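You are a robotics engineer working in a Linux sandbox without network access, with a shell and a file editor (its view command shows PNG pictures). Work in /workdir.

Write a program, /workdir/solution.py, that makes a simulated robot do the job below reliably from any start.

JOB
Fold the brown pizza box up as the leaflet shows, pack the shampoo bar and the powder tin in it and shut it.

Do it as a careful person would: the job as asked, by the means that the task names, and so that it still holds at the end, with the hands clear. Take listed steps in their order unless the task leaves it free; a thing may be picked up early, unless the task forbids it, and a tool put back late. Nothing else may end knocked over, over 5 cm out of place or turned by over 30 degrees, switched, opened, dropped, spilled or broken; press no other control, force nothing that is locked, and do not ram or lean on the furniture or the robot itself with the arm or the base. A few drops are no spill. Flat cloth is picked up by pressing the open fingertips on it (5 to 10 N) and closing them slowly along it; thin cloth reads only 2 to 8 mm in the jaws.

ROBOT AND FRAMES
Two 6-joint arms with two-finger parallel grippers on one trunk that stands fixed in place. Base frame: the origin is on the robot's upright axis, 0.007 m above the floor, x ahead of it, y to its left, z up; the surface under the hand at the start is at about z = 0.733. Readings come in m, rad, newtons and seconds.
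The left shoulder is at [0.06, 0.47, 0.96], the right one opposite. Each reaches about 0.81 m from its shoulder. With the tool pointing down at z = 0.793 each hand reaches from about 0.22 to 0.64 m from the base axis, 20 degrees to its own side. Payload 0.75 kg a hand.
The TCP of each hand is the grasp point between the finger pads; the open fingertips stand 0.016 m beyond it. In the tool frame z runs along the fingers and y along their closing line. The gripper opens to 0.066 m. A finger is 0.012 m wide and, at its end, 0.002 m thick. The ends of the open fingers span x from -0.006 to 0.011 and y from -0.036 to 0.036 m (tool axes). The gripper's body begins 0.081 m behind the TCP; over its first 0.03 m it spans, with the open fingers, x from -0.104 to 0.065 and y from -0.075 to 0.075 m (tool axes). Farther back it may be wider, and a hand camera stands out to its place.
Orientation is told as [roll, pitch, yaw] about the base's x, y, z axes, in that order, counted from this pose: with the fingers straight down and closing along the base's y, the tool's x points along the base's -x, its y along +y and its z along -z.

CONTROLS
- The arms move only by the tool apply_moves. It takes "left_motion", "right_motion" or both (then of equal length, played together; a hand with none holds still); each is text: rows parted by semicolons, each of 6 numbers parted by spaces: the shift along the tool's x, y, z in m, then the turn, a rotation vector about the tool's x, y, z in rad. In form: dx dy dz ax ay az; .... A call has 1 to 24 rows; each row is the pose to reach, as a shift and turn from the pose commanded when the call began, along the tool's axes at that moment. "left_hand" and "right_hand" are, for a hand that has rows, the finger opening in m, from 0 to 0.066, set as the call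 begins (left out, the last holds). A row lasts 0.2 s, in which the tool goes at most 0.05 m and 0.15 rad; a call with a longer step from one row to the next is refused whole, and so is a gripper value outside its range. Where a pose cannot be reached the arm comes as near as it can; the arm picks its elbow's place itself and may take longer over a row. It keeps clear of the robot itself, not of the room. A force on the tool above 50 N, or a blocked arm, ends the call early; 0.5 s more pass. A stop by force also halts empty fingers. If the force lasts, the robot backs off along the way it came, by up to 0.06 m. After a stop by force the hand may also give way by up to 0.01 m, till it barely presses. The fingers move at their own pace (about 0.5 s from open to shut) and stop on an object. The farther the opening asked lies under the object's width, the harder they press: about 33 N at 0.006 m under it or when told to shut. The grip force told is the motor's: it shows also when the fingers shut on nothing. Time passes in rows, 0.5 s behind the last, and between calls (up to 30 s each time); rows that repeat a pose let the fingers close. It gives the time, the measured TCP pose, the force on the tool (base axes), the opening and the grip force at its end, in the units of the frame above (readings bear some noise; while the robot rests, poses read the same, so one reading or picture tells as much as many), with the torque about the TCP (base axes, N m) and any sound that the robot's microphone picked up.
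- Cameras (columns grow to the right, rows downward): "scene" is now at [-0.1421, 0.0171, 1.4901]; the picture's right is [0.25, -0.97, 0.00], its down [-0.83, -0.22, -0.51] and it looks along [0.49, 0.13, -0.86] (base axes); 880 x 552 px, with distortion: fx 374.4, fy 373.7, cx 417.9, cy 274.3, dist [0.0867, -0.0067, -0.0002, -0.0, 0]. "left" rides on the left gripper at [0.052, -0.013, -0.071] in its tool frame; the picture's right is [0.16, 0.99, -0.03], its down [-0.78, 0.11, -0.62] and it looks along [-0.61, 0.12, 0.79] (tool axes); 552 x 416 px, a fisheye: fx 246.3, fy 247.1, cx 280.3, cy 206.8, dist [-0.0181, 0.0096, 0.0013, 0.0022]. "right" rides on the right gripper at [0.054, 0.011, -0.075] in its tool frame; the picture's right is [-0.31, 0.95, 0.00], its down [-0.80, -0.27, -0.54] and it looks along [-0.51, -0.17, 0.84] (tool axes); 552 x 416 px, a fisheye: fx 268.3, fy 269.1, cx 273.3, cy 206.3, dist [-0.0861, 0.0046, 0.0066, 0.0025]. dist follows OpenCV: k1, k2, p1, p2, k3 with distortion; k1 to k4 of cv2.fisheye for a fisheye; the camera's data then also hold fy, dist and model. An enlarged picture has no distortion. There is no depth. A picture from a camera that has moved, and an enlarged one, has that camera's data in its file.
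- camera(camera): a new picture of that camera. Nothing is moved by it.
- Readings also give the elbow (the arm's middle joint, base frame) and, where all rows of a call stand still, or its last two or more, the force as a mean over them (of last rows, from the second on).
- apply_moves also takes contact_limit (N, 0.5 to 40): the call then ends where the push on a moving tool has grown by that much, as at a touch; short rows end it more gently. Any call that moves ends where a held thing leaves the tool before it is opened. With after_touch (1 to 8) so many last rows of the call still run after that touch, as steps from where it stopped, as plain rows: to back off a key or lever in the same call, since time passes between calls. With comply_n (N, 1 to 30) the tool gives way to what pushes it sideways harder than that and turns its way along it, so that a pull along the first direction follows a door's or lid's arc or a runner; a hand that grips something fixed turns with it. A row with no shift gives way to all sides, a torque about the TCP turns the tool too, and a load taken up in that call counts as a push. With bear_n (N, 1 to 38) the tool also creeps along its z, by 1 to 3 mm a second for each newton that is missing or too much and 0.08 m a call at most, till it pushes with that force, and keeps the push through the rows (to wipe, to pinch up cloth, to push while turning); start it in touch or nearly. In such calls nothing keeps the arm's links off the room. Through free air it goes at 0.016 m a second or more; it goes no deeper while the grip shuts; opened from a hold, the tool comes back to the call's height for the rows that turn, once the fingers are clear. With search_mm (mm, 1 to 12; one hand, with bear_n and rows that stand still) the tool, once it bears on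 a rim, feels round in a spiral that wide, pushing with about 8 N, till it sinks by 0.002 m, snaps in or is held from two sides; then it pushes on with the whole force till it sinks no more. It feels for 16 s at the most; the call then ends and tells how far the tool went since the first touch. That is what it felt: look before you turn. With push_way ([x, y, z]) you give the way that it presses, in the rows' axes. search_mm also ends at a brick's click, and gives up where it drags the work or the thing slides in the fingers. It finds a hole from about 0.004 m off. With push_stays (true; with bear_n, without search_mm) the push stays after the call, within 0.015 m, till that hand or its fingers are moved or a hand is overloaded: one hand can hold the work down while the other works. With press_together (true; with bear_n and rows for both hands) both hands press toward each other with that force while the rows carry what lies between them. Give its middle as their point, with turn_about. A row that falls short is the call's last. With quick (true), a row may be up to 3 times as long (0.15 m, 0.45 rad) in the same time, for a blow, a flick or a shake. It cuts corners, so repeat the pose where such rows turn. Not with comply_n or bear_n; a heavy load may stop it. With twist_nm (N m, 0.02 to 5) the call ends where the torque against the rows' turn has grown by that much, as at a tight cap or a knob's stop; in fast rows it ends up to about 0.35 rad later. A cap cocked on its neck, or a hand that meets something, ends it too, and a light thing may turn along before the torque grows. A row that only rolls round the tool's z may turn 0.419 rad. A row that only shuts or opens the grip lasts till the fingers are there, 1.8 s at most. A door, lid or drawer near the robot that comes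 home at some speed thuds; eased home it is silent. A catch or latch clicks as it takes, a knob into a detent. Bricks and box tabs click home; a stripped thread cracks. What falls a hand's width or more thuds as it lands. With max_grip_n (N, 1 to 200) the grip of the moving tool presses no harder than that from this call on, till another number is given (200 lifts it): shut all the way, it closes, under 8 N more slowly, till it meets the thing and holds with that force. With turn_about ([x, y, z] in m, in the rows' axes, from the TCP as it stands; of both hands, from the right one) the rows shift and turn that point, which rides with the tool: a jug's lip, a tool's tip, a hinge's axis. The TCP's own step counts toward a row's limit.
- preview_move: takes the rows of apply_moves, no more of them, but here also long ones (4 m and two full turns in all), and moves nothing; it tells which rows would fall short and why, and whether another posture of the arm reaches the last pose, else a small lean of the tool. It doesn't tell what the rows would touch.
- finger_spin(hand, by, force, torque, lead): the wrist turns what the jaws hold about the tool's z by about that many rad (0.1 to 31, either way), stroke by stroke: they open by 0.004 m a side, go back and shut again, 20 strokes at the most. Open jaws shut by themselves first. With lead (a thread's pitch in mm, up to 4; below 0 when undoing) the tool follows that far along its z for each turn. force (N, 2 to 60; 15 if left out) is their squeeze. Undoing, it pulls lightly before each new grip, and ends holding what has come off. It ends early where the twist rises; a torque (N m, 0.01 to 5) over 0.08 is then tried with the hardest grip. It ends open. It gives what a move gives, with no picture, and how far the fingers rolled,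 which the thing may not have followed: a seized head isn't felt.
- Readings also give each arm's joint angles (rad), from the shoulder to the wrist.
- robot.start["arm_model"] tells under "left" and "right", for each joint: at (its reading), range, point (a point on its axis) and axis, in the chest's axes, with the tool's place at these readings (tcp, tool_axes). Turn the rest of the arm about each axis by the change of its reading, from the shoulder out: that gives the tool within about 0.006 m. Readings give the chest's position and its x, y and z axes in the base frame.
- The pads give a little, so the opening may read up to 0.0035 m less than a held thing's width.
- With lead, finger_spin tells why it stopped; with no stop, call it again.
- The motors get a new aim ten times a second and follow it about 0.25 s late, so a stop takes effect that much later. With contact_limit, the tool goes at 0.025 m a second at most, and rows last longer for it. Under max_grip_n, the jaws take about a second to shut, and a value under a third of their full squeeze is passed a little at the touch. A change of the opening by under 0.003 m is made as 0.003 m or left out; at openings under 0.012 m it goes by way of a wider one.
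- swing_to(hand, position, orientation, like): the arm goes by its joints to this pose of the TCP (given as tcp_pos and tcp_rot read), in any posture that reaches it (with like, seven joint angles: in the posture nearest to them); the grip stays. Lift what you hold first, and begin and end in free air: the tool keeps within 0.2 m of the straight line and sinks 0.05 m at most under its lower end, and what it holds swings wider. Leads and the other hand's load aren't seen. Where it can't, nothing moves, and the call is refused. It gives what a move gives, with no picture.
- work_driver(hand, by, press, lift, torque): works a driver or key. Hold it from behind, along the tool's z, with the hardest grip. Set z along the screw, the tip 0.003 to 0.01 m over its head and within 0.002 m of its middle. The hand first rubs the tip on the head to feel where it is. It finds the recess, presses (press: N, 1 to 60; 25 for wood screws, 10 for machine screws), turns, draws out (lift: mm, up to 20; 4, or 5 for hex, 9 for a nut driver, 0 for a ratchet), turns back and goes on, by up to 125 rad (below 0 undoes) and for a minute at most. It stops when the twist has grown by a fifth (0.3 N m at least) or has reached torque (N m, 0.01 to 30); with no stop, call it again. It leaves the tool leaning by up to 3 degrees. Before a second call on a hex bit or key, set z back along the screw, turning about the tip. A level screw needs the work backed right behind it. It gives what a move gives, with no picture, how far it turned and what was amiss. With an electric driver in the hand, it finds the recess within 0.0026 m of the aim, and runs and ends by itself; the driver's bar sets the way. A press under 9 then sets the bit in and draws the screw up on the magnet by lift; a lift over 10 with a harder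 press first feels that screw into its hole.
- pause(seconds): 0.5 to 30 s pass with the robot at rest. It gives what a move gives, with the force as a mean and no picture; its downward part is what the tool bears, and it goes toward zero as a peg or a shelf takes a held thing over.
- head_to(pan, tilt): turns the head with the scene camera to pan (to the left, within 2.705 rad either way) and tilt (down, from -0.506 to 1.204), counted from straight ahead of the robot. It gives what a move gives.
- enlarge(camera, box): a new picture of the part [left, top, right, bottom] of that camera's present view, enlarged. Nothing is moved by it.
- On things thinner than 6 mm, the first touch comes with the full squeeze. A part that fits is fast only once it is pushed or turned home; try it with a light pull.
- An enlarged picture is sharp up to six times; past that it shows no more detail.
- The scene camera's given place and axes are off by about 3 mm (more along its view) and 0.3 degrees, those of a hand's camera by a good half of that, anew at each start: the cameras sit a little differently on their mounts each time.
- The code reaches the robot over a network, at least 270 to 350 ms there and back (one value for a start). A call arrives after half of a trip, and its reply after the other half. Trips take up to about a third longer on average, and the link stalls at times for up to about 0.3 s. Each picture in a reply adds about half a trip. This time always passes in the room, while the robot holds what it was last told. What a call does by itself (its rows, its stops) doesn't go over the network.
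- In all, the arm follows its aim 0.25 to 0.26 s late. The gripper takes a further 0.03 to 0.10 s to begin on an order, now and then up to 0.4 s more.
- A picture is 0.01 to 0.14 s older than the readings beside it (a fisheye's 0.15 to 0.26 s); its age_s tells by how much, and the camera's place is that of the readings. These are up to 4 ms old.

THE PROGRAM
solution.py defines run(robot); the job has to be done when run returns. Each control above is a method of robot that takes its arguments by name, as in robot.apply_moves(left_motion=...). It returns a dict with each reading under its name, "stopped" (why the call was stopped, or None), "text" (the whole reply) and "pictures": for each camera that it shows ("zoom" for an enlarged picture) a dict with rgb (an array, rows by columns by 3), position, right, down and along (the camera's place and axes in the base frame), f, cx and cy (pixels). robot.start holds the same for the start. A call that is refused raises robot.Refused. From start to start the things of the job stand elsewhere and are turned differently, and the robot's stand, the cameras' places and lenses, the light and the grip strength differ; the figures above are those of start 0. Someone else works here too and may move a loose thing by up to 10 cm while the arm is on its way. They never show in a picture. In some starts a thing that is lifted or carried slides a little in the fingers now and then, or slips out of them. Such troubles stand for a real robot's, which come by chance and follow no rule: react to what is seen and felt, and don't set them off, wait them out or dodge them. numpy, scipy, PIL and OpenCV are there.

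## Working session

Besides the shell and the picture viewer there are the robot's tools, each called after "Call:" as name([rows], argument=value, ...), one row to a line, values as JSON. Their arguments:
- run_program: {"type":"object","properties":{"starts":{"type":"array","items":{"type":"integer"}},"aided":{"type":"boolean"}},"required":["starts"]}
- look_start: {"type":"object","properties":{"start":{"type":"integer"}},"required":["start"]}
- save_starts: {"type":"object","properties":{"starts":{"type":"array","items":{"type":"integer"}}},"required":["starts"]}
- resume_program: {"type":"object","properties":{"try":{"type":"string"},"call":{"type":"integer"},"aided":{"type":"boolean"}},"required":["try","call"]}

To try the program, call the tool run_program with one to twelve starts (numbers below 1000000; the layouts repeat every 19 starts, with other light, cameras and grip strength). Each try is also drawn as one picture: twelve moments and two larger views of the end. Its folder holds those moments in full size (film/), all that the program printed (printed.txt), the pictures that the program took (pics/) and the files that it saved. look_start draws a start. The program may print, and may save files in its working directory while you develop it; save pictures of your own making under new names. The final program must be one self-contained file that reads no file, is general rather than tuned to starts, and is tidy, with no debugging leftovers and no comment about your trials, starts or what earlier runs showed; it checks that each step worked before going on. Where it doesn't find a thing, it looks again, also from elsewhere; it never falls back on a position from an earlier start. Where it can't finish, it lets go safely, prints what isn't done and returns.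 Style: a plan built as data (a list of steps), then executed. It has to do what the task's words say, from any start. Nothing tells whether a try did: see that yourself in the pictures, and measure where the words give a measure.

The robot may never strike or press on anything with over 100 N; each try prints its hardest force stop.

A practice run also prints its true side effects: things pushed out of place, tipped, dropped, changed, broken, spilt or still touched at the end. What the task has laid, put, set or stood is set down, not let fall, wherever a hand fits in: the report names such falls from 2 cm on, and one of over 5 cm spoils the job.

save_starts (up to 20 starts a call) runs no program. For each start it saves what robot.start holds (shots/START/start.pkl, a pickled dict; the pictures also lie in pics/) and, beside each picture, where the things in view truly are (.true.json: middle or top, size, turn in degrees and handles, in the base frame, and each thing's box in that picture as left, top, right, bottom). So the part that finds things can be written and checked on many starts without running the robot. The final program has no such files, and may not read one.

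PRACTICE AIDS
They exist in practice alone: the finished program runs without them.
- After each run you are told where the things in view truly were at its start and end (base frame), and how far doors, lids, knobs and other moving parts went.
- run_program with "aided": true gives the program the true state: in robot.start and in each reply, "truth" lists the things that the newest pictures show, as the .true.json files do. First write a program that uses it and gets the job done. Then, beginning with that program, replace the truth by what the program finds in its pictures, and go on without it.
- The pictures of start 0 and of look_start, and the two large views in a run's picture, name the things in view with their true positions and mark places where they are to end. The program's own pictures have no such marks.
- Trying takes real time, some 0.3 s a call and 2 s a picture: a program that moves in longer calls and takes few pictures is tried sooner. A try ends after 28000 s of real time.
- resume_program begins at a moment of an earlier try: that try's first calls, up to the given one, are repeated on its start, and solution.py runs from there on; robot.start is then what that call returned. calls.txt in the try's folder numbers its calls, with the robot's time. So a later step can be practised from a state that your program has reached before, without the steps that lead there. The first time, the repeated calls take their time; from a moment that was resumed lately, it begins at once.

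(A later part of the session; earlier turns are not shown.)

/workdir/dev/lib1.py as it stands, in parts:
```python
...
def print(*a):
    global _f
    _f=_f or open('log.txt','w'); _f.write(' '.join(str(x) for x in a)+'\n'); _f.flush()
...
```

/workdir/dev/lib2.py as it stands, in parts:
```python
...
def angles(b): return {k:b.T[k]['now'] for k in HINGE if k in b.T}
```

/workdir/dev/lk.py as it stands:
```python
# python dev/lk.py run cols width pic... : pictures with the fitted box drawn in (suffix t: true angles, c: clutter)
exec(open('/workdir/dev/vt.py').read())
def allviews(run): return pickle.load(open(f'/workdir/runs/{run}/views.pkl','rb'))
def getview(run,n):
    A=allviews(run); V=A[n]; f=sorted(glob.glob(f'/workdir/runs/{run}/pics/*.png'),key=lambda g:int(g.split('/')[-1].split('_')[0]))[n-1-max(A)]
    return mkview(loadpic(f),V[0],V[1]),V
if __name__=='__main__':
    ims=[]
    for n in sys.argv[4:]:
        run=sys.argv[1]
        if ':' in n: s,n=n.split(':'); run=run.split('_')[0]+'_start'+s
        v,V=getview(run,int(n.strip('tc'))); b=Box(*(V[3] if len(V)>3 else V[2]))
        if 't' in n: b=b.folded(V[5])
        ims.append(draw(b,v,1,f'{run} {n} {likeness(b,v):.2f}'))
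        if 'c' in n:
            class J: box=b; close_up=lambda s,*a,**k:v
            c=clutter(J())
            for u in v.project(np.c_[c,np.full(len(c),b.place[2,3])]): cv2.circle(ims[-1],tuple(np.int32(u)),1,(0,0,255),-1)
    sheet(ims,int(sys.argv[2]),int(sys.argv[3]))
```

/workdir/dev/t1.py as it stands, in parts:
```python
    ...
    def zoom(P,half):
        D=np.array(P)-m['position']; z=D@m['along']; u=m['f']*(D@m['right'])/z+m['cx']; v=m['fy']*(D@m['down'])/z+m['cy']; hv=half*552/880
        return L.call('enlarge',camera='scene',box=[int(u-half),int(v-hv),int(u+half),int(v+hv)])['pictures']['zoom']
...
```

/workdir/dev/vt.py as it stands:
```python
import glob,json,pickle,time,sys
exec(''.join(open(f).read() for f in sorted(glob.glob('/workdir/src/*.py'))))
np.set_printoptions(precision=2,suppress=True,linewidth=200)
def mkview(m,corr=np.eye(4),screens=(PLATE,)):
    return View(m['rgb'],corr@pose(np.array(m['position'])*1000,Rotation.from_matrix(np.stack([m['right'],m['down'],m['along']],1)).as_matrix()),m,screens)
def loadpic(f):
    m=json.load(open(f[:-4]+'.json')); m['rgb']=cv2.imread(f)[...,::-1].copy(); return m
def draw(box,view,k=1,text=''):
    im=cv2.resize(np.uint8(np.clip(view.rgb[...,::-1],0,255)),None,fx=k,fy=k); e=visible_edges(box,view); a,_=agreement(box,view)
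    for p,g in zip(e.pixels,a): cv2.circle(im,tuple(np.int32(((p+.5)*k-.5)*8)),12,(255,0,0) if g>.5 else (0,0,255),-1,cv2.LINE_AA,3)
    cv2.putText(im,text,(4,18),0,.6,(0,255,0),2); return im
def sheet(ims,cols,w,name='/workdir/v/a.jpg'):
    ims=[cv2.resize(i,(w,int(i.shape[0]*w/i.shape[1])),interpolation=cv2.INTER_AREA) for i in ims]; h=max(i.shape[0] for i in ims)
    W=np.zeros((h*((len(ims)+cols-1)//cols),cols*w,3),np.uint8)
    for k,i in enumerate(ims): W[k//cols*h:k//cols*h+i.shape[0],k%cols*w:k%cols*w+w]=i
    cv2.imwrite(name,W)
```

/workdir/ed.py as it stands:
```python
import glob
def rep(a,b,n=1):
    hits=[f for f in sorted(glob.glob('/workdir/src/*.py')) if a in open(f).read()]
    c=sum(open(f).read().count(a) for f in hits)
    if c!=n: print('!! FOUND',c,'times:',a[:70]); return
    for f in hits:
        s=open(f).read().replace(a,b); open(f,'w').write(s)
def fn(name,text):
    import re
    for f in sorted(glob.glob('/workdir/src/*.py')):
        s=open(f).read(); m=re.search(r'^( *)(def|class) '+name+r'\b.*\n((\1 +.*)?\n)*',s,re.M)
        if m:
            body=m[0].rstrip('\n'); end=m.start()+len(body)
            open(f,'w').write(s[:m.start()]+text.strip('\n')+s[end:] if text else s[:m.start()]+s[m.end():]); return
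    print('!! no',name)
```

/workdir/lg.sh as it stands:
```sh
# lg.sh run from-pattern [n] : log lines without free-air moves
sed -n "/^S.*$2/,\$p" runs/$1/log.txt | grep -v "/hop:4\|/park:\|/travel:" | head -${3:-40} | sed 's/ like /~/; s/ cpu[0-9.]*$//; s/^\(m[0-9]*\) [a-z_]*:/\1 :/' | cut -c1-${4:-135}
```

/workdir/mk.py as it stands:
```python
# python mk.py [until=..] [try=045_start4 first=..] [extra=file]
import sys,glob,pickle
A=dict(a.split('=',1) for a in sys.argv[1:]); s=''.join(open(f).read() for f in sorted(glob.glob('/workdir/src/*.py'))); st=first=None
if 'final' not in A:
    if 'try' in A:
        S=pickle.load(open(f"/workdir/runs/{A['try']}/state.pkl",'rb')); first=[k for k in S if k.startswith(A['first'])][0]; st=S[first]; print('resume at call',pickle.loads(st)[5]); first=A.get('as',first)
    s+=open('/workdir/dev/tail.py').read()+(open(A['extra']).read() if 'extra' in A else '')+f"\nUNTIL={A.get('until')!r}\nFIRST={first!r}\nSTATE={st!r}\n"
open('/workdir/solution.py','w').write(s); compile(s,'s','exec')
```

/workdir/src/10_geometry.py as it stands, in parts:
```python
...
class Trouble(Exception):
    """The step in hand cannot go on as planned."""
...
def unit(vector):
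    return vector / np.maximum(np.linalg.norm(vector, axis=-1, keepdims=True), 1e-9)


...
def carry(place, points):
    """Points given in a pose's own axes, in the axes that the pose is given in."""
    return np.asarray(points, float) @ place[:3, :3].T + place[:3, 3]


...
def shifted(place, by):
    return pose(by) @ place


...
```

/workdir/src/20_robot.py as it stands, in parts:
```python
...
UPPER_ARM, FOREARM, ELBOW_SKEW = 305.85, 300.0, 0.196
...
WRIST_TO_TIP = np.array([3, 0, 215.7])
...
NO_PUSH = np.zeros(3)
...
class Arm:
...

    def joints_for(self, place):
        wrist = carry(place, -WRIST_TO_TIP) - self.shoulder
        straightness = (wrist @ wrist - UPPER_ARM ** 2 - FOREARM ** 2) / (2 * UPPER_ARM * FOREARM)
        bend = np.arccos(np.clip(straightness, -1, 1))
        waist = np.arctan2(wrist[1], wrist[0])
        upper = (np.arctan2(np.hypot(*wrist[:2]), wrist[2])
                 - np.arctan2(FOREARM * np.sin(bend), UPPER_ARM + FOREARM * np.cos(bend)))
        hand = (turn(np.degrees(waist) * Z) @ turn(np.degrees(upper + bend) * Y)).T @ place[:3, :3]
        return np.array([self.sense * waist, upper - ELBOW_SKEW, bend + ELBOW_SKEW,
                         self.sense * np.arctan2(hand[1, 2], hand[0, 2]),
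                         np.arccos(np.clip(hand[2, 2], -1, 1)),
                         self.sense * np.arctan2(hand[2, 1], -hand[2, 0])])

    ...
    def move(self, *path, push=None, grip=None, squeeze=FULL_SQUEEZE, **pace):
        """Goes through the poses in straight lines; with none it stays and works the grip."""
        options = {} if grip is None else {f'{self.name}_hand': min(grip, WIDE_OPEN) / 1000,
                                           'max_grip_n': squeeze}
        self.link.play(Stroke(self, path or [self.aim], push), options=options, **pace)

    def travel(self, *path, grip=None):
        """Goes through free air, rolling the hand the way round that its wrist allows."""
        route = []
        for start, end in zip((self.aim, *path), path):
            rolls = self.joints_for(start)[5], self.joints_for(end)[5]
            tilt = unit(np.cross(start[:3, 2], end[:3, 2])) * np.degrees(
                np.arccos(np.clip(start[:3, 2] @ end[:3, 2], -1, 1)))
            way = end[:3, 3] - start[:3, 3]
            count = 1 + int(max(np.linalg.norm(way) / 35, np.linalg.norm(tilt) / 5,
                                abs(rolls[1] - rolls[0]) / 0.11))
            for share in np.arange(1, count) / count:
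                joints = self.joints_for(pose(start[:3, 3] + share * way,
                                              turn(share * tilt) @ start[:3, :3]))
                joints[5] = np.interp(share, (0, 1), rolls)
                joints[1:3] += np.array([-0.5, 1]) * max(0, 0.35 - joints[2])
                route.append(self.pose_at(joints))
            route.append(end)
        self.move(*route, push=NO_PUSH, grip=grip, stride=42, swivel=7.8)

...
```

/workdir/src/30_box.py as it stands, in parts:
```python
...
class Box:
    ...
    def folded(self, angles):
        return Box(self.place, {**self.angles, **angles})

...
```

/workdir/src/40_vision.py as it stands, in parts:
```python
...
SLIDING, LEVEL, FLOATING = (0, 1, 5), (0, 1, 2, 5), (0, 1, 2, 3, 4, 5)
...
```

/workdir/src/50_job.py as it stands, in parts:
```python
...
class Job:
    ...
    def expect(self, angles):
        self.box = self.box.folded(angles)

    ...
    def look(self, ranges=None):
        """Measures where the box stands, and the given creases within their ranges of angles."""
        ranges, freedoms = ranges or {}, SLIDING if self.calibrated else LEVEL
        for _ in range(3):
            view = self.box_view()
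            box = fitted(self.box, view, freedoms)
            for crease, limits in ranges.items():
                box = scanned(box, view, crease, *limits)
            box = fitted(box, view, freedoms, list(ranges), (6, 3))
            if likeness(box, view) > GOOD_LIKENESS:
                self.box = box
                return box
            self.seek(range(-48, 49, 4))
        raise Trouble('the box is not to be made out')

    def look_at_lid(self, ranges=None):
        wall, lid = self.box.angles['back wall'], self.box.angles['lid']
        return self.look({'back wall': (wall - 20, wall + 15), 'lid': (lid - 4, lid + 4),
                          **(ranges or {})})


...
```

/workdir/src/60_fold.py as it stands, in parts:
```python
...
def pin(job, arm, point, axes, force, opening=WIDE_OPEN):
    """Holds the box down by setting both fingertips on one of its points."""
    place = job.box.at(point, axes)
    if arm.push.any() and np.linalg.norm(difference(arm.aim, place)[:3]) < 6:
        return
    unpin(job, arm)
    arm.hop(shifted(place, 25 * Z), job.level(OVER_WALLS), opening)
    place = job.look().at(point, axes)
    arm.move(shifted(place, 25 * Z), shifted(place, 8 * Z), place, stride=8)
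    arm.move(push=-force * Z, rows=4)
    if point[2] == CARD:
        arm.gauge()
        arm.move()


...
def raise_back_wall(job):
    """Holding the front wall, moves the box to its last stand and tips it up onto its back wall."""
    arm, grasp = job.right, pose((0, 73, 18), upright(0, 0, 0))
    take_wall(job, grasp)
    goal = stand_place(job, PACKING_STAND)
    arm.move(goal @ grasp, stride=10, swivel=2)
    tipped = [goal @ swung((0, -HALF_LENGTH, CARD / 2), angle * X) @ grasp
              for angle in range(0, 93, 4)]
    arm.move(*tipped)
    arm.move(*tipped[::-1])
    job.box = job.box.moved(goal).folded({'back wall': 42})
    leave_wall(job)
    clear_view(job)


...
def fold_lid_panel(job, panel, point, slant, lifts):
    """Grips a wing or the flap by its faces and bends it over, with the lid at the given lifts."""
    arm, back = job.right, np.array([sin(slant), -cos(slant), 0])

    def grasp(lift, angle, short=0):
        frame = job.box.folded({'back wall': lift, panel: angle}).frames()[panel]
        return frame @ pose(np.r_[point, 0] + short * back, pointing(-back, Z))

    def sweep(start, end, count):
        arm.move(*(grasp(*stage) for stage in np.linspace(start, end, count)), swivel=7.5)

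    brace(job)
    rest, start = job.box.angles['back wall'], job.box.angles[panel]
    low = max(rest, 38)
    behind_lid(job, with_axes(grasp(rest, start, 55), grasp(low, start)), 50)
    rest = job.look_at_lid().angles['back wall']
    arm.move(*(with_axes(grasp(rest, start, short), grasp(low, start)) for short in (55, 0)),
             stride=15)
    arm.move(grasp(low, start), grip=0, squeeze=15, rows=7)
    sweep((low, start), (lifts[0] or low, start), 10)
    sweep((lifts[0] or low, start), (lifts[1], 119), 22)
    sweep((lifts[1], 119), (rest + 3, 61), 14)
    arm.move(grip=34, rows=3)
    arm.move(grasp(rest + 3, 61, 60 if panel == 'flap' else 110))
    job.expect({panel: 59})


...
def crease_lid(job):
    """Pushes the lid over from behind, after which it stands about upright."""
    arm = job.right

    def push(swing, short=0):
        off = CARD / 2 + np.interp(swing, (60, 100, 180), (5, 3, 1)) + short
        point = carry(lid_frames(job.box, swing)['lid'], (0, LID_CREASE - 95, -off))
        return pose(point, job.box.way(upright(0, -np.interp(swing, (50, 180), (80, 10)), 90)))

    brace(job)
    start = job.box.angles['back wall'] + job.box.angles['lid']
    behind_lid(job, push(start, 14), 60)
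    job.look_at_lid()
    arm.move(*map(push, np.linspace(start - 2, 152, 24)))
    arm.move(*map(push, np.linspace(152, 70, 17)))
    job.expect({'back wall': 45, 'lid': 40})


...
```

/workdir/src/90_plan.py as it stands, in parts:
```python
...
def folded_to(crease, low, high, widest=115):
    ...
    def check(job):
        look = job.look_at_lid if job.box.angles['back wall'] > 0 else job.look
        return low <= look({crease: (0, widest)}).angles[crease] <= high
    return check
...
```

```bash
cd /workdir && sh lg.sh 051_start2 roll 70 150 | sed 's/ r\[[^]]*\]//g'
```

```text
S365 t714 roll the front wall over the ears | [ 381. -148.  741.] -169.0 fs=78 ns=80 ffe=80 nfe=80 fbe=81 nbe=80
m366 :13/unpin:2 l [24 164.1 4.1] e[1.1 -1.6 1.1] w55.9 F[0 0 -2] fs=78 ns=80 ffe=80 nfe=80 fbe=81 nbe=80 box[381 -148 741 -169]
m367 :13/unpin:3 l [20.9 165.2 78.2] e[-2 -0.5 -1.8] w55.9 F[0 0 -4]
m368 :14/take_wall:3 r [-81.2 -15.8 83 ] e[6.3 -0.8 15 ] w50.3 F[5 4 -2]
m369 :14/take_wall:3 r [-85.3 -16.1 68.6] e[2.2 -1.1 0.6] w50.3 F[1 1 3]
m370 :14/take_wall:3 r [-86.5 -15.3 67 ] e[1 -0.3 -1 ] w50.3 F[-5 -4 1]
L371 pic2 err[-2.1  1.1  0.1] ~0.90
m372 :14/take_wall:5 r [-86.8 -14.8 16.5] e[0.7 0.2 2.5] w50.3 F[2 1 3]
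m373 :14/take_wall:6 r [-81.3 -15.2 15.1] e[0.2 -0.2 1.1] w1.9 F[-6 -3 2] ns=90
m375 :15/hop:5 l [-52.2 187.5 49.5] e[0.2 -0.1 -1.9] w34.0 F[-3 4 2]
L376 pic3 err[-2.5  0.8  0.3] ~0.81
m377 :18 r [-78.8 -14.2 30.9] e[3.3 0.1 2.9] w1.9 F[-1 1 -5] ns=85 box[384 -147 750 -169]
m378 :19 l [-51.1 181.1 19.3] e[1.4 1.4 -0 ] w34.0 F[-3 4 4]
m379 :20 l [-50.6 176.6 13.1] e[1.9 1 0.2] w34.0 F[-3 4 4]
m380 :21 l [-48.9 154.6 12.2] e[3.6 3 -0.6] w34.2 F[-3 6 4] box[386 -148 751 -169]
m381 :22 l [-50.9 148.1 39.7] e[1.6 3 -3.4] w34.2 F[0 1 -6] r [-79.4 -16.3 15.5] e[2.7 -2 1.5] w1.9 F[0 -2 10] ns=89 fw
m382 :24 l [-48.7 119.1 72.4] e[3.8 4.7 -2.9] w34.3 F[-4 9 2] nfe=85 fw=41 roll=9
m383 :26 l [-23.7 69.2 89.9] e[2.5 3.4 -3 ] w34.2 F[-6 9 2] r [-64.3 -15.1 14.5] e[-0.8 -2.9 0.5] w1.9 F[-6 -5 11] fs=
L384 pic4 err[-1.1  0.9  0.2] fw 80/79 roll 0/6~0.91
m385 :35 l [-50.2 53.6 90.5] e[0.9 3 -2.4] w34.3 F[-6 11 2] ffe=92 fw=91 roll=8
m386 :35 l [-48.4 40 81 ] e[2.7 2.8 -1.1] w34.0 F[-4 11 6] ffe=97 nfe=91 roll=23
m387 :35 l [-48.2 32.3 69.5] e[3 1.1 2.4] w33.3 F[-6 9 7] fs=81 ffe=105 roll=36
m388 :37 l [-47.6 42.1 60.5] e[2.4 -1.9 6.5] w0.0 F[5 -9 3] ffe=101 nfe=90
m389 :38 l [-52.1 43.1 59.1] e[2.9 -0.9 6.1] w0.0 F[3 -8 3] fs=82
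m390 :39 l [-52.3 45 47.9] e[2.7 1 1.9] w0.0 F[0 2 6] fs=89 ffe=98 fw=86 roll=50
L391 pic5 err[-1.8  1.4  0.3] roll 53/50~0.91
S391 t763 lock its tabs | [ 402. -153.  741.] -175.0 fs=89 ns=90 ffe=98 nfe=89 fbe=81 nbe=80 fw=86 roll=50
m392 :7/leave_wall:1 r [-80 -12.7 15.8] e[1.8 -0.3 1.8] w43.7 F[0 0 -3]
m393 :7/leave_wall:2 r [-80.4 -13.8 81.5] e[1.5 -1.3 1.5] w43.7 F[-2 -1 -4]
m395 :8/hop:5 r [43.3 11.4 79.2] e[-1.7 1.4 -0.8] w39.8 F[-9 -7 1]
L396 pic6 err[-2.2  1.6  0.3] roll 53/51~0.94
m397 :10 r [43.2 67.2 70.8] e[-1.8 2.2 -1.2] w39.8 F[-10 -10 0]
m398 :11 r [46 68.6 41.1] e[1 3.6 11.1] w40.1 F[-3 -2 14] fs=92 ffe=95 roll=58
m399 :12 l [-55.7 45 71.5] e[-0.9 1.5 -4.5] w0.0 F[0 1 -4] ffe=93 roll=61
m402 :15 r [46.7 70.9 22 ] e[1.7 4.9 6 ] w30.8 F[-6 -6 7] roll=72 box[402 -147 741 -174]
m403 :16 r [46 71.1 9 ] e[1 5.1 2 ] w30.8 F[2 2 6] roll=77
m404 :17 r [45.5 72.6 8.2] e[0.5 2.6 1.2] w8.3 F[-8 -8 6] fw=90 roll=90 box[401 -155 741 -175]
m405 :18 r [45.8 72.8 8.2] e[0.8 0.8 0.2] w8.3 F[-10 -10 3]
m406 :21 r [45.2 72.9 21.6] e[0.2 -0.1 -4.4] w16.3 F[-1 -2 -4]
m407 :22 r [47.8 73.5 25.9] e[2.8 0.5 -0.1] w8.8 F[4 2 -3] box[402 -153 743 -175]
m408 :23 r [47.8 73.4 15.5] e[2.8 0.4 -0.5] w9.4 F[2 0 15] box[402 -153 741 -175] HEARD click, click
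m409 :26/leave_wall:1 r [45.6 72.8 13 ] e[0.6 -0.2 -3 ] w44.0 F[4 4 -4]
m410 :26/leave_wall:2 r [45.8 72.8 76.6] e[0.8 -0.2 -3.4] w44.0 F[-1 -1 -4]
S410 t798 raise the back wall | [ 402. -153.  741.] -175.0 fs=89 ns=89 ffe=90 nfe=90 fbe=80 nbe=80 fw=90 roll=90
m411 :3/take_wall:3 r [-0.5 73.9 63.4] e[-0.5 0.9 -4.6] w50.0 F[4 4 1]
m412 :3/take_wall:3 r [-0.2 72.3 67.4] e[-0.2 -0.7 -0.6] w50.0 F[-6 -7 0]
L413 pic7 err[-2.2  0.5  0.2] ~0.92
m414 :3/take_wall:5 r [1.2 74.6 19.7] e[1.2 1.6 1.7] w50.0 F[1 2 2]
m415 :3/take_wall:6 r [1.1 74.4 18.8] e[1.1 1.4 0.8] w8.3 F[3 4 3]
m416 :5 r [-19.2 183.8 18.6] e[3.7 -1.1 0.6] w8.3 F[-7 -14 3] box[372 -47 741 -174]
m417 :8 r [-16.5 12.1 153.1] e[4 -1.6 2.7] w9.0 F[-5 -2 5] fbe=89 nbe=89 bw=85 lid=7 box[382 -131 818 -173]
m418 :9 r [-19.6 185.9 19.7] e[3.3 1 1.7] w8.3 F[-8 -13 3] fbe=83 nbe=83 bw=31 box[369 -45 741 -175]
m419 :11/leave_wall:1 r [3.4 72.8 17.3] e[3.4 -0.2 -0.7] w44.4 F[-7 -11 2]
m420 :11/leave_wall:2 r [2.1 71.5 76.3] e[2.1 -1.5 -3.7] w44.4 F[0 0 -5]
m421 :4 l [-9.2 550.6 272.7] e[1.5 1.5 -6.7] w25.0 F[-4 -1 -3]
m422 :4 r [3 73.5 82.3] e[3 0.5 2.3] w66.0 F[4 6 -1]
m423 :6 r [2.7 73 143.6] e[2.7 -0 -1.4] w66.0 F[-8 -14 -2]
m426 :3/take_wall:3 r [-0.3 70.1 63.2] e[-0.3 -2.9 -4.8] w50.0 F[-7 -14 1]
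m427 :3/take_wall:3 r [0.9 73.8 67.8] e[0.9 0.8 -0.2] w50.0 F[-6 -11 1]
L428 pic8 err[-2.3  3.5 -0.3] ~0.70
m429 :3/take_wall:5 r [0.2 72.5 17.9] e[0.2 -0.5 -0.1] w50.0 F[0 0 2]
m430 :3/take_wall:6 r [0.3 72.5 17.2] e[0.3 -0.5 -0.8] w8.3 F[-3 -6 2]
m431 :5 r [0.1 72.2 17.1] e[0.5 0.7 -0.9] w8.3 F[8 15 -2]
m432 :8 r [2.6 -101.3 154.1] e[2.1 -1.5 3.7] w8.3 F[-4 -2 6] fbe=89 nbe=89 bw=87 box[381 -127 820 -174]
m433 :9 r [1.4 70.8 18.4] e[1.8 -0.6 0.4] w8.3 F[-7 -12 3] fbe=84 nbe=84 bw=33 box[370 -46 741 -174]
m434 :11/leave_wall:1 r [2.6 71.8 17.2] e[2.6 -1.2 -0.8] w44.4 F[-6 -12 2]
m435 :11/leave_wall:2 r [2.3 70.9 75.2] e[2.3 -2.1 -4.8] w44.4 F[0 -1 -4]
m436 :4 l [-9.6 551.2 273 ] e[1.1 2.1 -6.4] w50.0 F[-5 0 -2]
m437 :4 r [1.8 71.1 77.2] e[1.8 -1.9 -2.8] w66.0 F[1 0 -3]
m438 :6 r [2.2 71.6 143.8] e[2.2 -1.4 -1.2] w66.0 F[-7 -14 -2]
```

```bash
cd /workdir && python - <<'E'
from ed import *
rep('''        route = []
        for start, end in zip((self.aim, *path), path):
''','''        route, path = [], list(map(self.drawn_in, path))
        for start, end in zip((self.aim, *path), path):
''')
rep('''    def joints_for(self, place):''','''    def drawn_in(self, place):
        """A pose, brought toward the shoulder on its own level if it lies beyond reach."""
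        wrist = carry(place, -WRIST_TO_TIP) - self.shoulder
        excess = np.hypot(*wrist[:2]) - np.sqrt((UPPER_ARM + FOREARM - 4) ** 2 - wrist[2] ** 2)
        return shifted(place, -max(excess, 0) * unit(wrist * (1, 1, 0)))

    def joints_for(self, place):''')
rep("for angle in range(0, 93, 4)]\n    arm.move(*tipped)\n    arm.move(*tipped[::-1])","for angle in np.linspace(0, 96, 23)]\n    arm.move(*tipped, shifted(tipped[-1], -2 * Z), push=-7 * Z)\n    arm.move(*tipped[::-1], push=NO_PUSH)")
rep("folded({'back wall': 42})","folded({'back wall': 40, 'lid': -5})")
E
python mk.py try=051_start2 "first=raise the back"
```

```text
resume at call 410
```

Call:
resume_program(try="051_start2", call=410, aided=true)

```text
start 2: the program ran to its end; ended at 1154 s after 163 calls; force stops 0; side effects: none; picture: runs/052_start2/film.png
truly, at the start (base frame, m): brown pizza box middle [0.41, -0.067, 0.741], turned 177.0 degrees; shampoo bar middle [0.423, 0.24, 0.754], turned 81.0 degrees; brown pizza box inside top [0.41, -0.069, 0.742], turned 177.0 degrees; powder tin middle [0.528, 0.192, 0.752], turned -56.0 degrees; brown pizza box right side middle [0.304, -0.061, 0.741], turned to -0.0 degrees (shut 90.0, open 0.0); brown pizza box right back ear middle [0.299, -0.161, 0.741], turned to 0.0 degrees (shut 90.0, open 0.0); brown pizza box right front ear middle [0.31, 0.041, 0.741], turned to -0.0 degrees (shut 90.0, open 0.0); brown pizza box back wall middle [0.404, -0.168, 0.741], turned to -0.0 degrees (shut 90.0, open 0.0); brown pizza box front wall middle [0.416, 0.034, 0.741], turned to -0.0 degrees (shut 90.0, open 0.0); brown pizza box wall top middle [0.417, 0.061, 0.741], turned to -0.0 degrees (shut 90.0, open 0.0);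 brown pizza box inner wall middle [0.419, 0.088, 0.741], turned to 0.0 degrees (shut 90.0, open 0.0); brown pizza box left side middle [0.515, -0.073, 0.741], turned to -0.0 degrees (shut 90.0, open 0.0); brown pizza box left back ear middle [0.509, -0.173, 0.741], turned to 0.0 degrees (shut 90.0, open 0.0); brown pizza box right lid wing middle [0.303, -0.261, 0.741], turned to 0.0 degrees (shut 90.0, open 0.0); brown pizza box left front ear middle [0.521, 0.029, 0.741], turned to -0.0 degrees (shut 90.0, open 0.0); brown pizza box lid middle [0.399, -0.263, 0.741], turned to 0.0 degrees (shut 90.0, open 0.0)
truly, at the end (base frame, m): brown pizza box middle [0.37, -0.04, 0.741], turned -174.0 degrees; shampoo bar middle [0.345, -0.026, 0.753], turned 97.0 degrees; brown pizza box inside top [0.37, -0.042, 0.742], turned -174.0 degrees; powder tin middle [0.408, -0.064, 0.752], turned -48.0 degrees; brown pizza box lid flap middle [0.386, -0.182, 0.925], turned to 60.5 degrees (shut 90.0, open 0.0); laundry tub middle [0.564, 0.444, 0.783], turned -90.0 degrees; brown pizza box right lid wing middle [0.305, -0.165, 0.851], turned to 84.8 degrees (shut 90.0, open 0.0); brown pizza box lid middle [0.385, -0.173, 0.842], turned to 26.5 degrees (shut 90.0, open 0.0); checked towel middle [0.588, 0.465, 0.766], its own corners [[0.5, 0.453, 0.744], [0.562, 0.376, 0.755], [0.713, 0.522, 0.809], [0.506, 0.431, 0.802]], 18% lying open; brown pizza box left lid wing middle [0.461, -0.148, 0.851], turned to 86.7 degrees (shut 90.0, open 0.0); teal t-shirt middle [0.558, -0.74, 0.775], its own corners (two of the hem, then the upper outer ends) [[0.571, -0.822, 0.745], [0.554, -0.753, 0.745], [0.661, -0.693, 0.744], [0.483, -0.797, 0.744]], the middle of its top edge [0.583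, -0.663, 0.749], 19% lying open; goods tray middle [0.478, 0.223, 0.745], turned -106.0 degrees; laundry tub middle [0.567, -0.748, 0.783], turned -90.0 degrees
truly, parts that move: brown pizza box right side turns from 90 (shut) to 0 (open) degrees: -0 at the start, -0 to 90.3 on the way, 89.8 at the end; brown pizza box right back ear turns from 90 (shut) to 0 (open) degrees: 0 at the start, 0 to 89.5 on the way, 86.3 at the end; brown pizza box right front ear turns from 90 (shut) to 0 (open) degrees: -0 at the start, -0 to 91.4 on the way, 89.6 at the end; brown pizza box back wall turns from 90 (shut) to 0 (open) degrees: -0 at the start, -0.3 to 90.5 on the way, 45 at the end; brown pizza box front wall turns from 90 (shut) to 0 (open) degrees: -0 at the start, -0.3 to 90.7 on the way, 89.4 at the end; brown pizza box wall top turns from 90 (shut) to 0 (open) degrees: -0 at the start, -0 to 97.6 on the way, 94.7 at the end; brown pizza box inner wall turns from 90 (shut) to 0 (open) degrees: 0 at the start, 0 to 106.7 on the way, 84.4 at the end; brown pizza box left side turns from 90 (shut) to 0 (open) degrees: -0 at the start, -0 to 91.7 on the way, 89.8 at the end
Trying to shut the lid: the box is not to be made out.
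FAILED shut the lid
```

```bash
cd /workdir && sed -i 's/ | cut -c1/ | sed "s, r\\[[^]]*\\],,g" | cut -c1/' lg.sh; grep "^S\|^L\|STOP" runs/052_start2/log.txt | sed 's/fs=.*roll=[0-9]*//; s/ cpu.*//' | cut -c1-130
```

```text
S411 t798 raise the back wall | [ 402. -153.  741.] -175.0 
L414 pic2 err[-2.3  0.6  0.3]  like 0.91
L424 pic3 err[-1.5  0.5 -0.1] bw 31/32 lid 5/5 like 0.90
S424 t831 fold the near wing | [370. -45. 741.] -174.0  bw=32 lid=5
L428 pic4 err[-1.6  0.4 -0.1]  like 0.90
L434 pic5 err[-1.7  0.9 -0.1] bw 29/30 lid 6/5 like 0.92
L442 pic6 err[-1.8  1.  -0.1] bw 28/30 lid 5/5 nwi 60/59 like 0.92
S442 t872 crease the near wing | [371. -47. 741.] -174.0  bw=30 lid=5 nwi=59 flap=-7
L445 pic7 err[-1.8  1.  -0.1] bw 29/30 lid 5/5 like 0.92
L454 pic8 err[-1.5  0.2 -0.3] bw 33/33 lid 5/5 nwi 85/85 like 0.85
S454 t906 fold the far wing | [372. -46. 741.] -173.0  bw=33 lid=5 nwi=85 flap=-4
L457 pic9 err[-1.5  0.2 -0.3] bw 33/33 lid 5/5 like 0.86
L465 pic10 err[-0.9 -0.4 -0. ] bw 34/31 lid 4/6 fwi 60/60 like 0.83
S465 t932 crease the far wing | [372. -42. 742.] -173.0  bw=31 lid=6 fwi=60 nwi=85 flap=-4
L468 pic11 err[-1.3  0.5 -0.4] bw 32/31 lid 5/6 like 0.86
L477 pic12 err[-1.8  0.2  0.5] bw 36/36 lid 5/6 fwi 85/87 like 0.84
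S477 t965 fold the flap | [371. -41. 741.] -174.0  bw=36 lid=6 fwi=87 nwi=85 flap=-4
L480 pic13 err[-1.7  0.4  0.5] bw 37/36 lid 5/6 like 0.85
L488 pic14 err[-1.8  0.7  0.5] bw 35/18 lid 6/6 flap 58/60 like 0.85
S488 t990 pack the bar | [371. -41. 741.] -174.0  bw=18 lid=6 fwi=87 nwi=85 flap=60
L495 pic15 err[-1.4  2.1  0.7] bw 33/34 lid 7/6 like 0.89
L507 pic21 err[-1.5  2.   0.7]  like 0.85
L515 pic22 err[-1.4  2.   0.7]  like 0.89
S518 t1043 pack the tin | [370. -41. 741.] -174.0  bw=34 lid=6 fwi=87 nwi=85 flap=60
L519 pic26 err[-1.4  2.7  0.9] bw 32/34 lid 7/6 like 0.87
L530 pic32 err[-1.5  2.5  0.9]  like 0.88
L538 pic33 err[-1.4  2.5  0.9]  like 0.87
S541 t1083 crease the lid | [370. -41. 741.] -174.0  bw=34 lid=6 fwi=87 nwi=85 flap=60
L545 pic37 err[-1.4  2.5  0.9]  like 0.87
L552 pic38 err[-1.4  0.   0.5] bw 34/34 lid 6/6 like 0.86
L555 pic39 err[-1.5  3.1  0.6] bw 43/49 lid 35/28 like 0.86
S555 t1121 shut the lid | [370. -40. 741.] -174.0  bw=49 lid=28 fwi=87 nwi=85 flap=60
S573 t1154 end | [370. -40. 741.] -174.0  bw=45 lid=26 fwi=87 nwi=85 flap=60
```

```bash
cd /workdir && grep "raise_back_wall:[89]" runs/052_start2/log.txt | cut -c1-170; sh lg.sh 052_start2 "pack the bar" 60 150 | grep -v "hop:\|clear_view"; python dev/lk.py 052_start2 2 700 39t 40t
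```

```text
m418 raise_back_wall:8 r [-15.4 2.4 151.7] e[4.9 -0.8 5.1] r[0.1 -0.5 -0.7] w9.4 F[-8 -6 22] fbe=90 nbe=90 bw=89 lid=5 box[384 -139 817 -173]
m419 raise_back_wall:9 r [-20.1 185.2 19.9] e[2.6 0.3 1.9] r[0.2 -0.2 -0.1] w8.3 F[-8 -13 3] fbe=83 nbe=83 bw=32 box[370 -45 742 -174]
S488 t990 pack the bar | [371. -41. 741.] -174.0 fs=90 ns=90 ffe=90 nfe=90 fbe=85 nbe=85 fw=89 roll=90 bw=18 lid=6 fwi=87 nwi=85 flap=60
L495 pic15 err[-1.4  2.1  0.7] bw 33/34 lid 7/6~0.89
m504 :16 l [85.9 268.8 16.5] e[0 0.5 1.7] w66.0 F[1 0 2]
m505 :17 l [84.2 269 14.6] e[-1.7 0.6 -0.3] w51.2 F[-2 1 1]
m506 :22 l [-25.5 14.7 66.2] e[-0.5 2.7 -3.8] w51.2 F[-7 12 -1]
L507 pic21 err[-1.5  2.   0.7] ~0.85
m508 :27/set_down:1 l [-25 14.6 65.7] e[0 2.6 -4.3] w51.2 F[-7 12 0]
m509 :27/set_down:2 l [-22.3 12 13 ] e[2.7 0 4 ] w50.8 F[2 -2 7]
m510 :27/set_down:3 l [-22.6 14 7.6] e[2.4 2 -1.4] w49.8 F[-1 1 5]
m511 :27/set_down:4 l [-23.3 14.8 5.7] e[1.7 2.8 -3.3] w58.8 F[1 -1 -2]
m512 :27/set_down:5 l [-24 14 75.1] e[1 2 -4.9] w58.8 F[0 0 -3]
L515 pic22 err[-1.4  2.   0.7] ~0.89
S518 t1043 pack the tin | [370. -41. 741.] -174.0 fs=90 ns=90 ffe=90 nfe=90 fbe=85 nbe=85 fw=89 roll=90 bw=34 lid=6 fwi=87 nwi=85 flap=60
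L519 pic26 err[-1.4  2.7  0.9] bw 32/34 lid 7/6~0.87
m527 :16 l [188.4 210.3 9.5] e[1.1 3 0.5] w65.8 F[0 0 3]
m528 :17 l [188.7 209.6 9.8] e[1.4 2.2 0.8] w57.1 F[-3 2 3]
m529 :22 l [34.5 -31.6 65.2] e[1.5 2.4 -4.8] w57.1 F[-5 11 2]
L530 pic32 err[-1.5  2.5  0.9] ~0.88
m531 :27/set_down:1 l [35.4 -31.5 65.2] e[2.4 2.5 -4.8] w57.1 F[-5 10 1]
m532 :27/set_down:2 l [35 -30.6 6.7] e[2 3.4 -2.3] w57.1 F[-5 9 6]
m533 :27/set_down:3 l [35.1 -31.4 6.2] e[2.1 2.6 -2.8] w57.1 F[-1 2 5]
m534 :27/set_down:4 l [35.8 -31 3.7] e[2.8 3 -5.3] w66.0 F[0 1 -2]
m535 :27/set_down:5 l [34 -31.9 73 ] e[1 2.1 -7 ] w66.0 F[0 -1 -4]
L538 pic33 err[-1.4  2.5  0.9] ~0.87
S541 t1083 crease the lid | [370. -41. 741.] -174.0 fs=90 ns=90 ffe=90 nfe=90 fbe=85 nbe=85 fw=89 roll=90 bw=34 lid=6 fwi=87 nwi=85 flap=60
m542 :9/brace:3 l [3.2 97 85.7] e[3.2 31 9.7] w66.0 F[-4 4 3]
m543 :9/brace:3 l [1.2 69.7 73.3] e[1.2 3.7 -2.7] w66.0 F[-5 4 3]
m544 :9/brace:3 l [1.1 68.7 73.6] e[1.1 2.7 -2.4] w66.0 F[-4 5 2]
L545 pic37 err[-1.4  2.5  0.9] ~0.87
m546 :9/brace:3 l [1.4 67.2 52 ] e[1.4 1.2 1 ] w66.0 F[-3 4 4]
m547 :9/brace:3 l [3 67.1 51.1] e[3 1.1 0.1] w66.0 F[-2 1 22]
m548 :11/behind_lid:4 r [-40.2 -321.1 250.1] e[-0.2 -1.1 0.1] w34.2 F[-6 0 -2]
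m549 :11/behind_lid:8 r [2.1 -262.4 79.7] e[2.1 -62.2 3.4] w60.2 F[5 -1 -5]
m550 :11/behind_lid:8 r [2 -198.4 79.8] e[2 1.8 3.5] w60.2 F[5 0 -5]
m551 :11/behind_lid:9 r [3 -199.6 78 ] e[3 0.5 1.7] w60.2 F[-4 -1 4]
L552 pic38 err[-1.4  0.   0.5] bw 34/34 lid 6/6~0.86
m553 :13 r [0.7 -0.1 96.4] e[0.7 -5.9 -0.5] w60.2 F[-5 -8 2] fbe=90 bw=90 lid=58 nwi=88
m554 :14 r [-0.2 -133.9 134 ] e[-0.2 -2.7 0.2] w60.2 F[2 1 3] fbe=87 bw=49 lid=28 nwi=85
L555 pic39 err[-1.5  3.1  0.6] bw 43/49 lid 35/28~0.86
S555 t1121 shut the lid | [370. -40. 741.] -174.0 fs=90 ns=90 ffe=90 nfe=90 fbe=87 nbe=87 fw=89 roll=90 bw=49 lid=28 fwi=87 nwi=85 flap=60
m557 :21/settle:4 r [-1.9 -147.9 62 ] e[-1.9 -1.6 0.3] w60.2 F[-5 -2 3]
m564 :4 l [-1 68.8 53.5] e[0.2 -1.3 2.5] w66.0 F[0 1 -2]
m565 :6 l [1.2 112.5 98.9] e[2.9 0.3 2.5] w66.0 F[4 -3 -5]
m568 :4 r [2.7 -140.7 62.1] e[1.9 -0 0.4] w66.0 F[-5 -2 3]
m569 :6 r [3.9 -189 97.6] e[2.7 0.4 0.7] w66.0 F[5 1 -5]
m572 :25/_run_code:23 l [-10.4 549.3 276.1] e[0.6 0.5 -3.3] w66.0 F[-3 -2 -4]
m573 :25/_run_code:23 r [-117.8 -447 276.7] e[0.2 -1.5 -2.7] w66.0 F[0 0 -4]
S573 t1154 end | [370. -40. 741.] -174.0 fs=90 ns=90 ffe=90 nfe=90 fbe=86 nbe=86 fw=89 roll=90 bw=45 lid=26 fwi=87 nwi=85 flap=60 cpu 23Traceback (most recent call last):
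  File "/workdir/dev/lk.py", line 13, in <module>
    if 't' in n: b=b.folded(V[5])
                            ~^^^
IndexError: tuple index out of range
```

View /workdir/v/a.jpg

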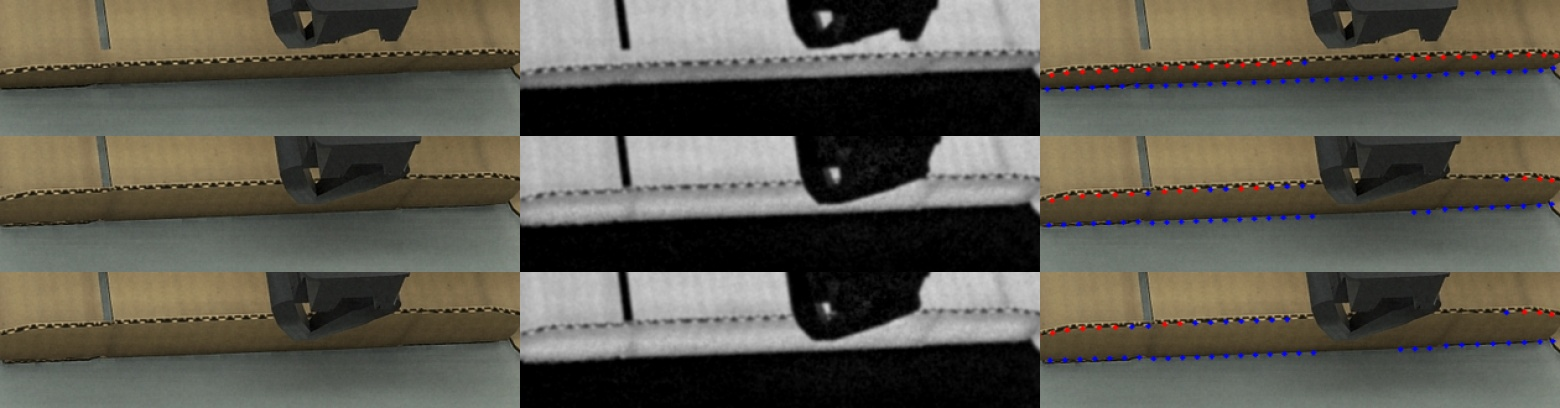

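```bash
cd /workdir && sh lg.sh 052_start2 "fold the flap" 12 150 | tail -9| head -8;  grep "^m556" runs/052_start2/log.txt | cut -c1-150; python dev/lk.py 052_start2 3 520 14t 39t 40
```

```text
L480 pic13 err[-1.7  0.4  0.5] bw 37/36 lid 5/6~0.85
m481 :16 r [0.9 -236.2 138.1] e[0.9 0.4 1.6] w50.0 F[2 -1 3]
m482 :18 r [1.1 -234 142.9] e[1.1 -0.9 2.6] w3.2 F[-1 0 0]
m483 :19/sweep:1 r [0.8 -233.3 143.6] e[0.8 -0.2 3.2] w2.0 F[0 -1 0] flap=-2
m484 :20/sweep:1 r [2.1 -233.9 88.7] e[2.1 3.1 0.3] w2.4 F[-4 -5 1] bw=18 lid=5 flap=117
m485 :21/sweep:1 r [1.8 -211.4 151.5] e[1.8 -0.1 1.9] w2.2 F[5 6 -2] lid=7 flap=61
m486 :22 r [2.2 -212.2 151.7] e[2.2 -0.8 2.1] w34.2 F[4 5 -1]
m487 :23 r [1.4 -197.9 208.9] e[1.4 -2.3 1.5] w34.2 F[0 1 -4]
m556 shut_lid:20/travel:17 r [-1 -147.4 62.1] e[-1 -1.1 0.4] r[-0 -0.3 -0.2] w60.2 F[-6 -1 4] nbe=86 bw=45 lid=27
```

View /workdir/v/a.jpg

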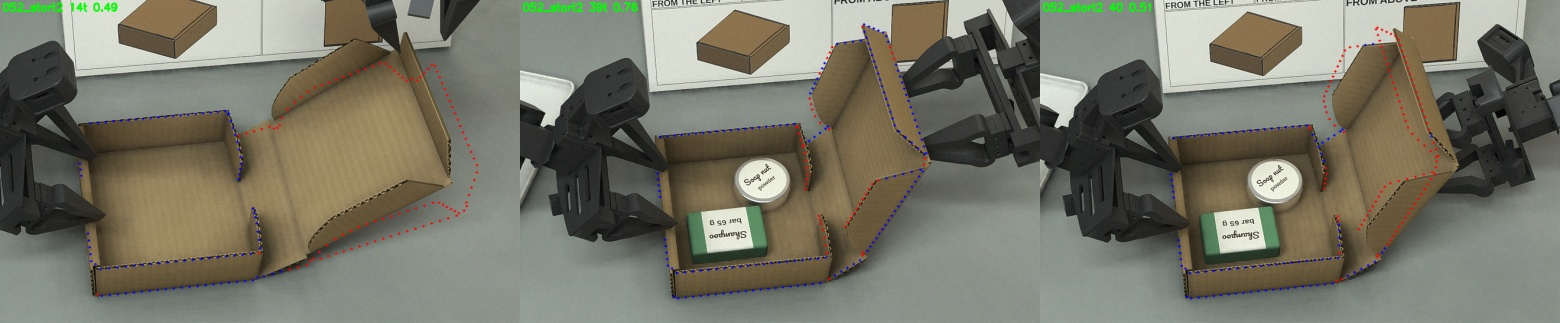

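```bash
cd /workdir && python - <<'E'
from ed import *
fn('look_at_lid','')
rep("        raise Trouble('the box is not to be made out')\n\n","        raise Trouble('the box is not to be made out')\n\n\n")
rep("""        ranges, freedoms = ranges or {}, SLIDING if self.calibrated else LEVEL
""","""        ranges, freedoms = ranges or {}, SLIDING if self.calibrated else LEVEL
        wall, lid = self.box.angles['back wall'], self.box.angles['lid']
        if wall > 0:
            ranges = {'back wall': (wall - 20, min(wall + 15, 90)), 'lid': (lid - 4, lid + 4), **ranges}
""")
rep("""        look = job.look_at_lid if job.box.angles['back wall'] > 0 else job.look
        return low <= look(""","""        return low <= job.look(""")
rep("job.look_at_lid()","job.look()",4)
rep("folded({'back wall': 40, 'lid': -5})","folded({'back wall': 33, 'lid': 3})")
rep("job.expect({'back wall': 45, 'lid': 40})","job.expect({'back wall': 48, 'lid': 28})")
rep("for angle in np.linspace(0, 96, 23)]\n    arm.move(*tipped, shifted(tipped[-1], -2 * Z), push=-7 * Z)","for angle in np.linspace(0, 93, 24)]\n    arm.move(*tipped, push=-4 * Z)")
E
python mk.py try=052_start2 "first=shut"
```

```text
resume at call 555
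```

Call:
resume_program(try="052_start2", call=555, aided=true)

```text
start 2: the program ran to its end; ended at 1178 s after 23 calls; force stops 0; side effects: none; picture: runs/053_start2/film.png
truly, at the start (base frame, m): brown pizza box middle [0.41, -0.067, 0.741], turned 177.0 degrees; shampoo bar middle [0.423, 0.24, 0.754], turned 81.0 degrees; brown pizza box inside top [0.41, -0.069, 0.742], turned 177.0 degrees; powder tin middle [0.528, 0.192, 0.752], turned -56.0 degrees; brown pizza box right side middle [0.304, -0.061, 0.741], turned to -0.0 degrees (shut 90.0, open 0.0); brown pizza box right back ear middle [0.299, -0.161, 0.741], turned to 0.0 degrees (shut 90.0, open 0.0); brown pizza box right front ear middle [0.31, 0.041, 0.741], turned to -0.0 degrees (shut 90.0, open 0.0); brown pizza box back wall middle [0.404, -0.168, 0.741], turned to -0.0 degrees (shut 90.0, open 0.0); brown pizza box front wall middle [0.416, 0.034, 0.741], turned to -0.0 degrees (shut 90.0, open 0.0); brown pizza box wall top middle [0.417, 0.061, 0.741], turned to -0.0 degrees (shut 90.0, open 0.0); brown pizza box inner wall middle [0.419, 0.088, 0.741], turned to 0.0 degrees (shut 90.0, open 0.0); brown pizza box left side middle [0.515, -0.073, 0.741], turned to -0.0 degrees (shut 90.0, open 0.0); brown pizza box left back ear middle [0.509, -0.173, 0.741], turned to 0.0 degrees (shut 90.0, open 0.0); brown pizza box right lid wing middle [0.303, -0.261, 0.741], turned to 0.0 degrees (shut 90.0, open 0.0); brown pizza box left front ear middle [0.521, 0.029, 0.741], turned to -0.0 degrees (shut 90.0, open 0.0); brown pizza box lid middle [0.399, -0.263, 0.741], turned to 0.0 degrees (shut 90.0, open 0.0)
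truly, at the end (base frame, m): brown pizza box middle [0.368, -0.036, 0.741], turned -174.0 degrees; shampoo bar middle [0.343, -0.021, 0.753], turned 97.0 degrees; brown pizza box inside top [0.368, -0.037, 0.742], turned -174.0 degrees; powder tin middle [0.406, -0.06, 0.752], turned -48.0 degrees; laundry tub middle [0.564, 0.444, 0.783], turned -90.0 degrees; checked towel middle [0.588, 0.465, 0.766], its own corners [[0.5, 0.453, 0.744], [0.562, 0.376, 0.755], [0.713, 0.522, 0.809], [0.506, 0.431, 0.802]], 18% lying open; teal t-shirt middle [0.558, -0.74, 0.775], its own corners (two of the hem, then the upper outer ends) [[0.571, -0.822, 0.745], [0.554, -0.753, 0.745], [0.661, -0.693, 0.744], [0.483, -0.797, 0.744]], the middle of its top edge [0.583, -0.663, 0.749], 19% lying open; goods tray middle [0.478, 0.223, 0.745], turned -106.0 degrees
truly, parts that move: brown pizza box right side turns from 90 (shut) to 0 (open) degrees: -0 at the start, -0 to 89.8 on the way, 89.8 at the end; brown pizza box right back ear turns from 90 (shut) to 0 (open) degrees: 0 at the start, 0 to 90.1 on the way, 89.4 at the end; brown pizza box right front ear turns from 90 (shut) to 0 (open) degrees: -0 at the start, -0 to 89.6 on the way, 89.6 at the end; brown pizza box back wall turns from 90 (shut) to 0 (open) degrees: -0 at the start, -0 to 90.5 on the way, 87.5 at the end; brown pizza box front wall turns from 90 (shut) to 0 (open) degrees: -0 at the start, -0 to 90.5 on the way, 89.4 at the end; brown pizza box wall top turns from 90 (shut) to 0 (open) degrees: -0 at the start, -0 to 95 on the way, 94.7 at the end; brown pizza box inner wall turns from 90 (shut) to 0 (open) degrees: 0 at the start, 0 to 99.4 on the way, 84.4 at the end; brown pizza box left side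 turns from 90 (shut) to 0 (open) degrees: -0 at the start, -0 to 89.8 on the way, 89.8 at the end
```

```bash
cd /workdir && sh lg.sh 053_start2 "shut" 30 190
```

```text
S556 t1121 shut the lid | [370. -40. 741.] -174.0 fs=90 ns=90 ffe=90 nfe=90 fbe=87 nbe=87 fw=89 roll=90 bw=49 lid=28 fwi=87 nwi=85 flap=60
m558 :21/settle:4 r [-1.2 -147.5 62.4] e[-1.2 -1.3 0.7] w60.2 F[-6 -1 3]
L559 pic2 err[-1.6  3.1  0.6] ~0.85
m560 :23 r [3.1 -61.3 54.5] e[3.1 -4.7 0.8] w60.0 F[-2 -3 -2] fbe=90 nbe=90 bw=90 lid=59 nwi=88
m561 :24 l [0.6 64 53 ] e[0.8 -0.4 2 ] w66.0 F[-1 0 -3]
m562 :25 l [1.6 114.9 123.1] e[1.6 -0.1 3.1] w66.0 F[-1 0 -4]
L563 pic3 err[-1.6  3.   0.6] lid 62/59 flap 60/60~0.88
m564 :28 l [-0.6 73.3 114.5] e[-0.6 0.2 1 ] w66.0 F[-3 4 2]
m565 :29 l [-1.1 58.4 91 ] e[-1.1 -0.6 0.4] w66.0 F[-4 6 3] flap=95
m566 :31 l [-1.1 65.4 55.6] e[-1.1 0.4 -0.9] w66.0 F[-1 3 2] r [-0.1 -52.8 48.6] e[-0.1 0.4 0.2] w60.4 F[-5 -8 4] lid=76 flap=97
m567 :33 l [3.3 90 69.9] e[3.3 -0 1.9] w66.0 F[4 -6 -4] box[366 -36 741 -174]
m568 :34 r [-1.8 -52.7 47.9] e[-1.8 0.5 -0.6] w60.5 F[-1 1 4] bw=86 lid=82 flap=92 box[368 -36 741 -174]
m569 :35 l [-0.9 51.4 93 ] e[-0.9 1.4 1 ] w66.0 F[-5 5 1]
m570 :36 l [2.2 52.3 55.8] e[2.2 0.3 1.8] w66.0 F[-4 3 4] lid=91 flap=88
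m571 :37 l [2.6 56.7 46.6] e[2.6 4.7 -7.4] w66.0 F[0 -1 6] lid=95 flap=85
m572 :38 r [3.4 -81.8 102.1] e[3.4 -1.8 0 ] w60.2 F[5 6 -2]
m574 :40 l [3 53 54.5] e[3 1 0.5] w66.0 F[-1 0 -3]
m575 :41 l [1.7 56.7 131.5] e[1.7 1.7 1.5] w66.0 F[0 0 -5]
L578 pic4 err[-1.3 -2.1  0.3] lid 93/95~0.77
S578 t1177 end | [368. -36. 741.] -174.0 fs=90 ns=90 ffe=90 nfe=90 fbe=89 nbe=89 fw=89 roll=90 bw=88 lid=95 fwi=88 nwi=88 flap=85 cpu 3
```

```bash
cd /workdir && ls runs/053_start2/film | tail -3; python - <<'E'
import cv2,glob,numpy as np
a=cv2.imread(sorted(glob.glob('runs/053_start2/pics/*zoom.png'))[-1]); f=cv2.imread('runs/053_start2/film.png'); print(f.shape)
b=f[int(f.shape[0]*.6):]; b=cv2.resize(b,(int(b.shape[1]*380/b.shape[0]),380),interpolation=cv2.INTER_AREA); a=cv2.resize(a,(606,380),interpolation=cv2.INTER_AREA)
cv2.imwrite('v/a.jpg',np.hstack([a,b]))
E
```

```text
09_1122s.png
10_1122s.png
11_1178s.png
(1000, 1280, 3)
```

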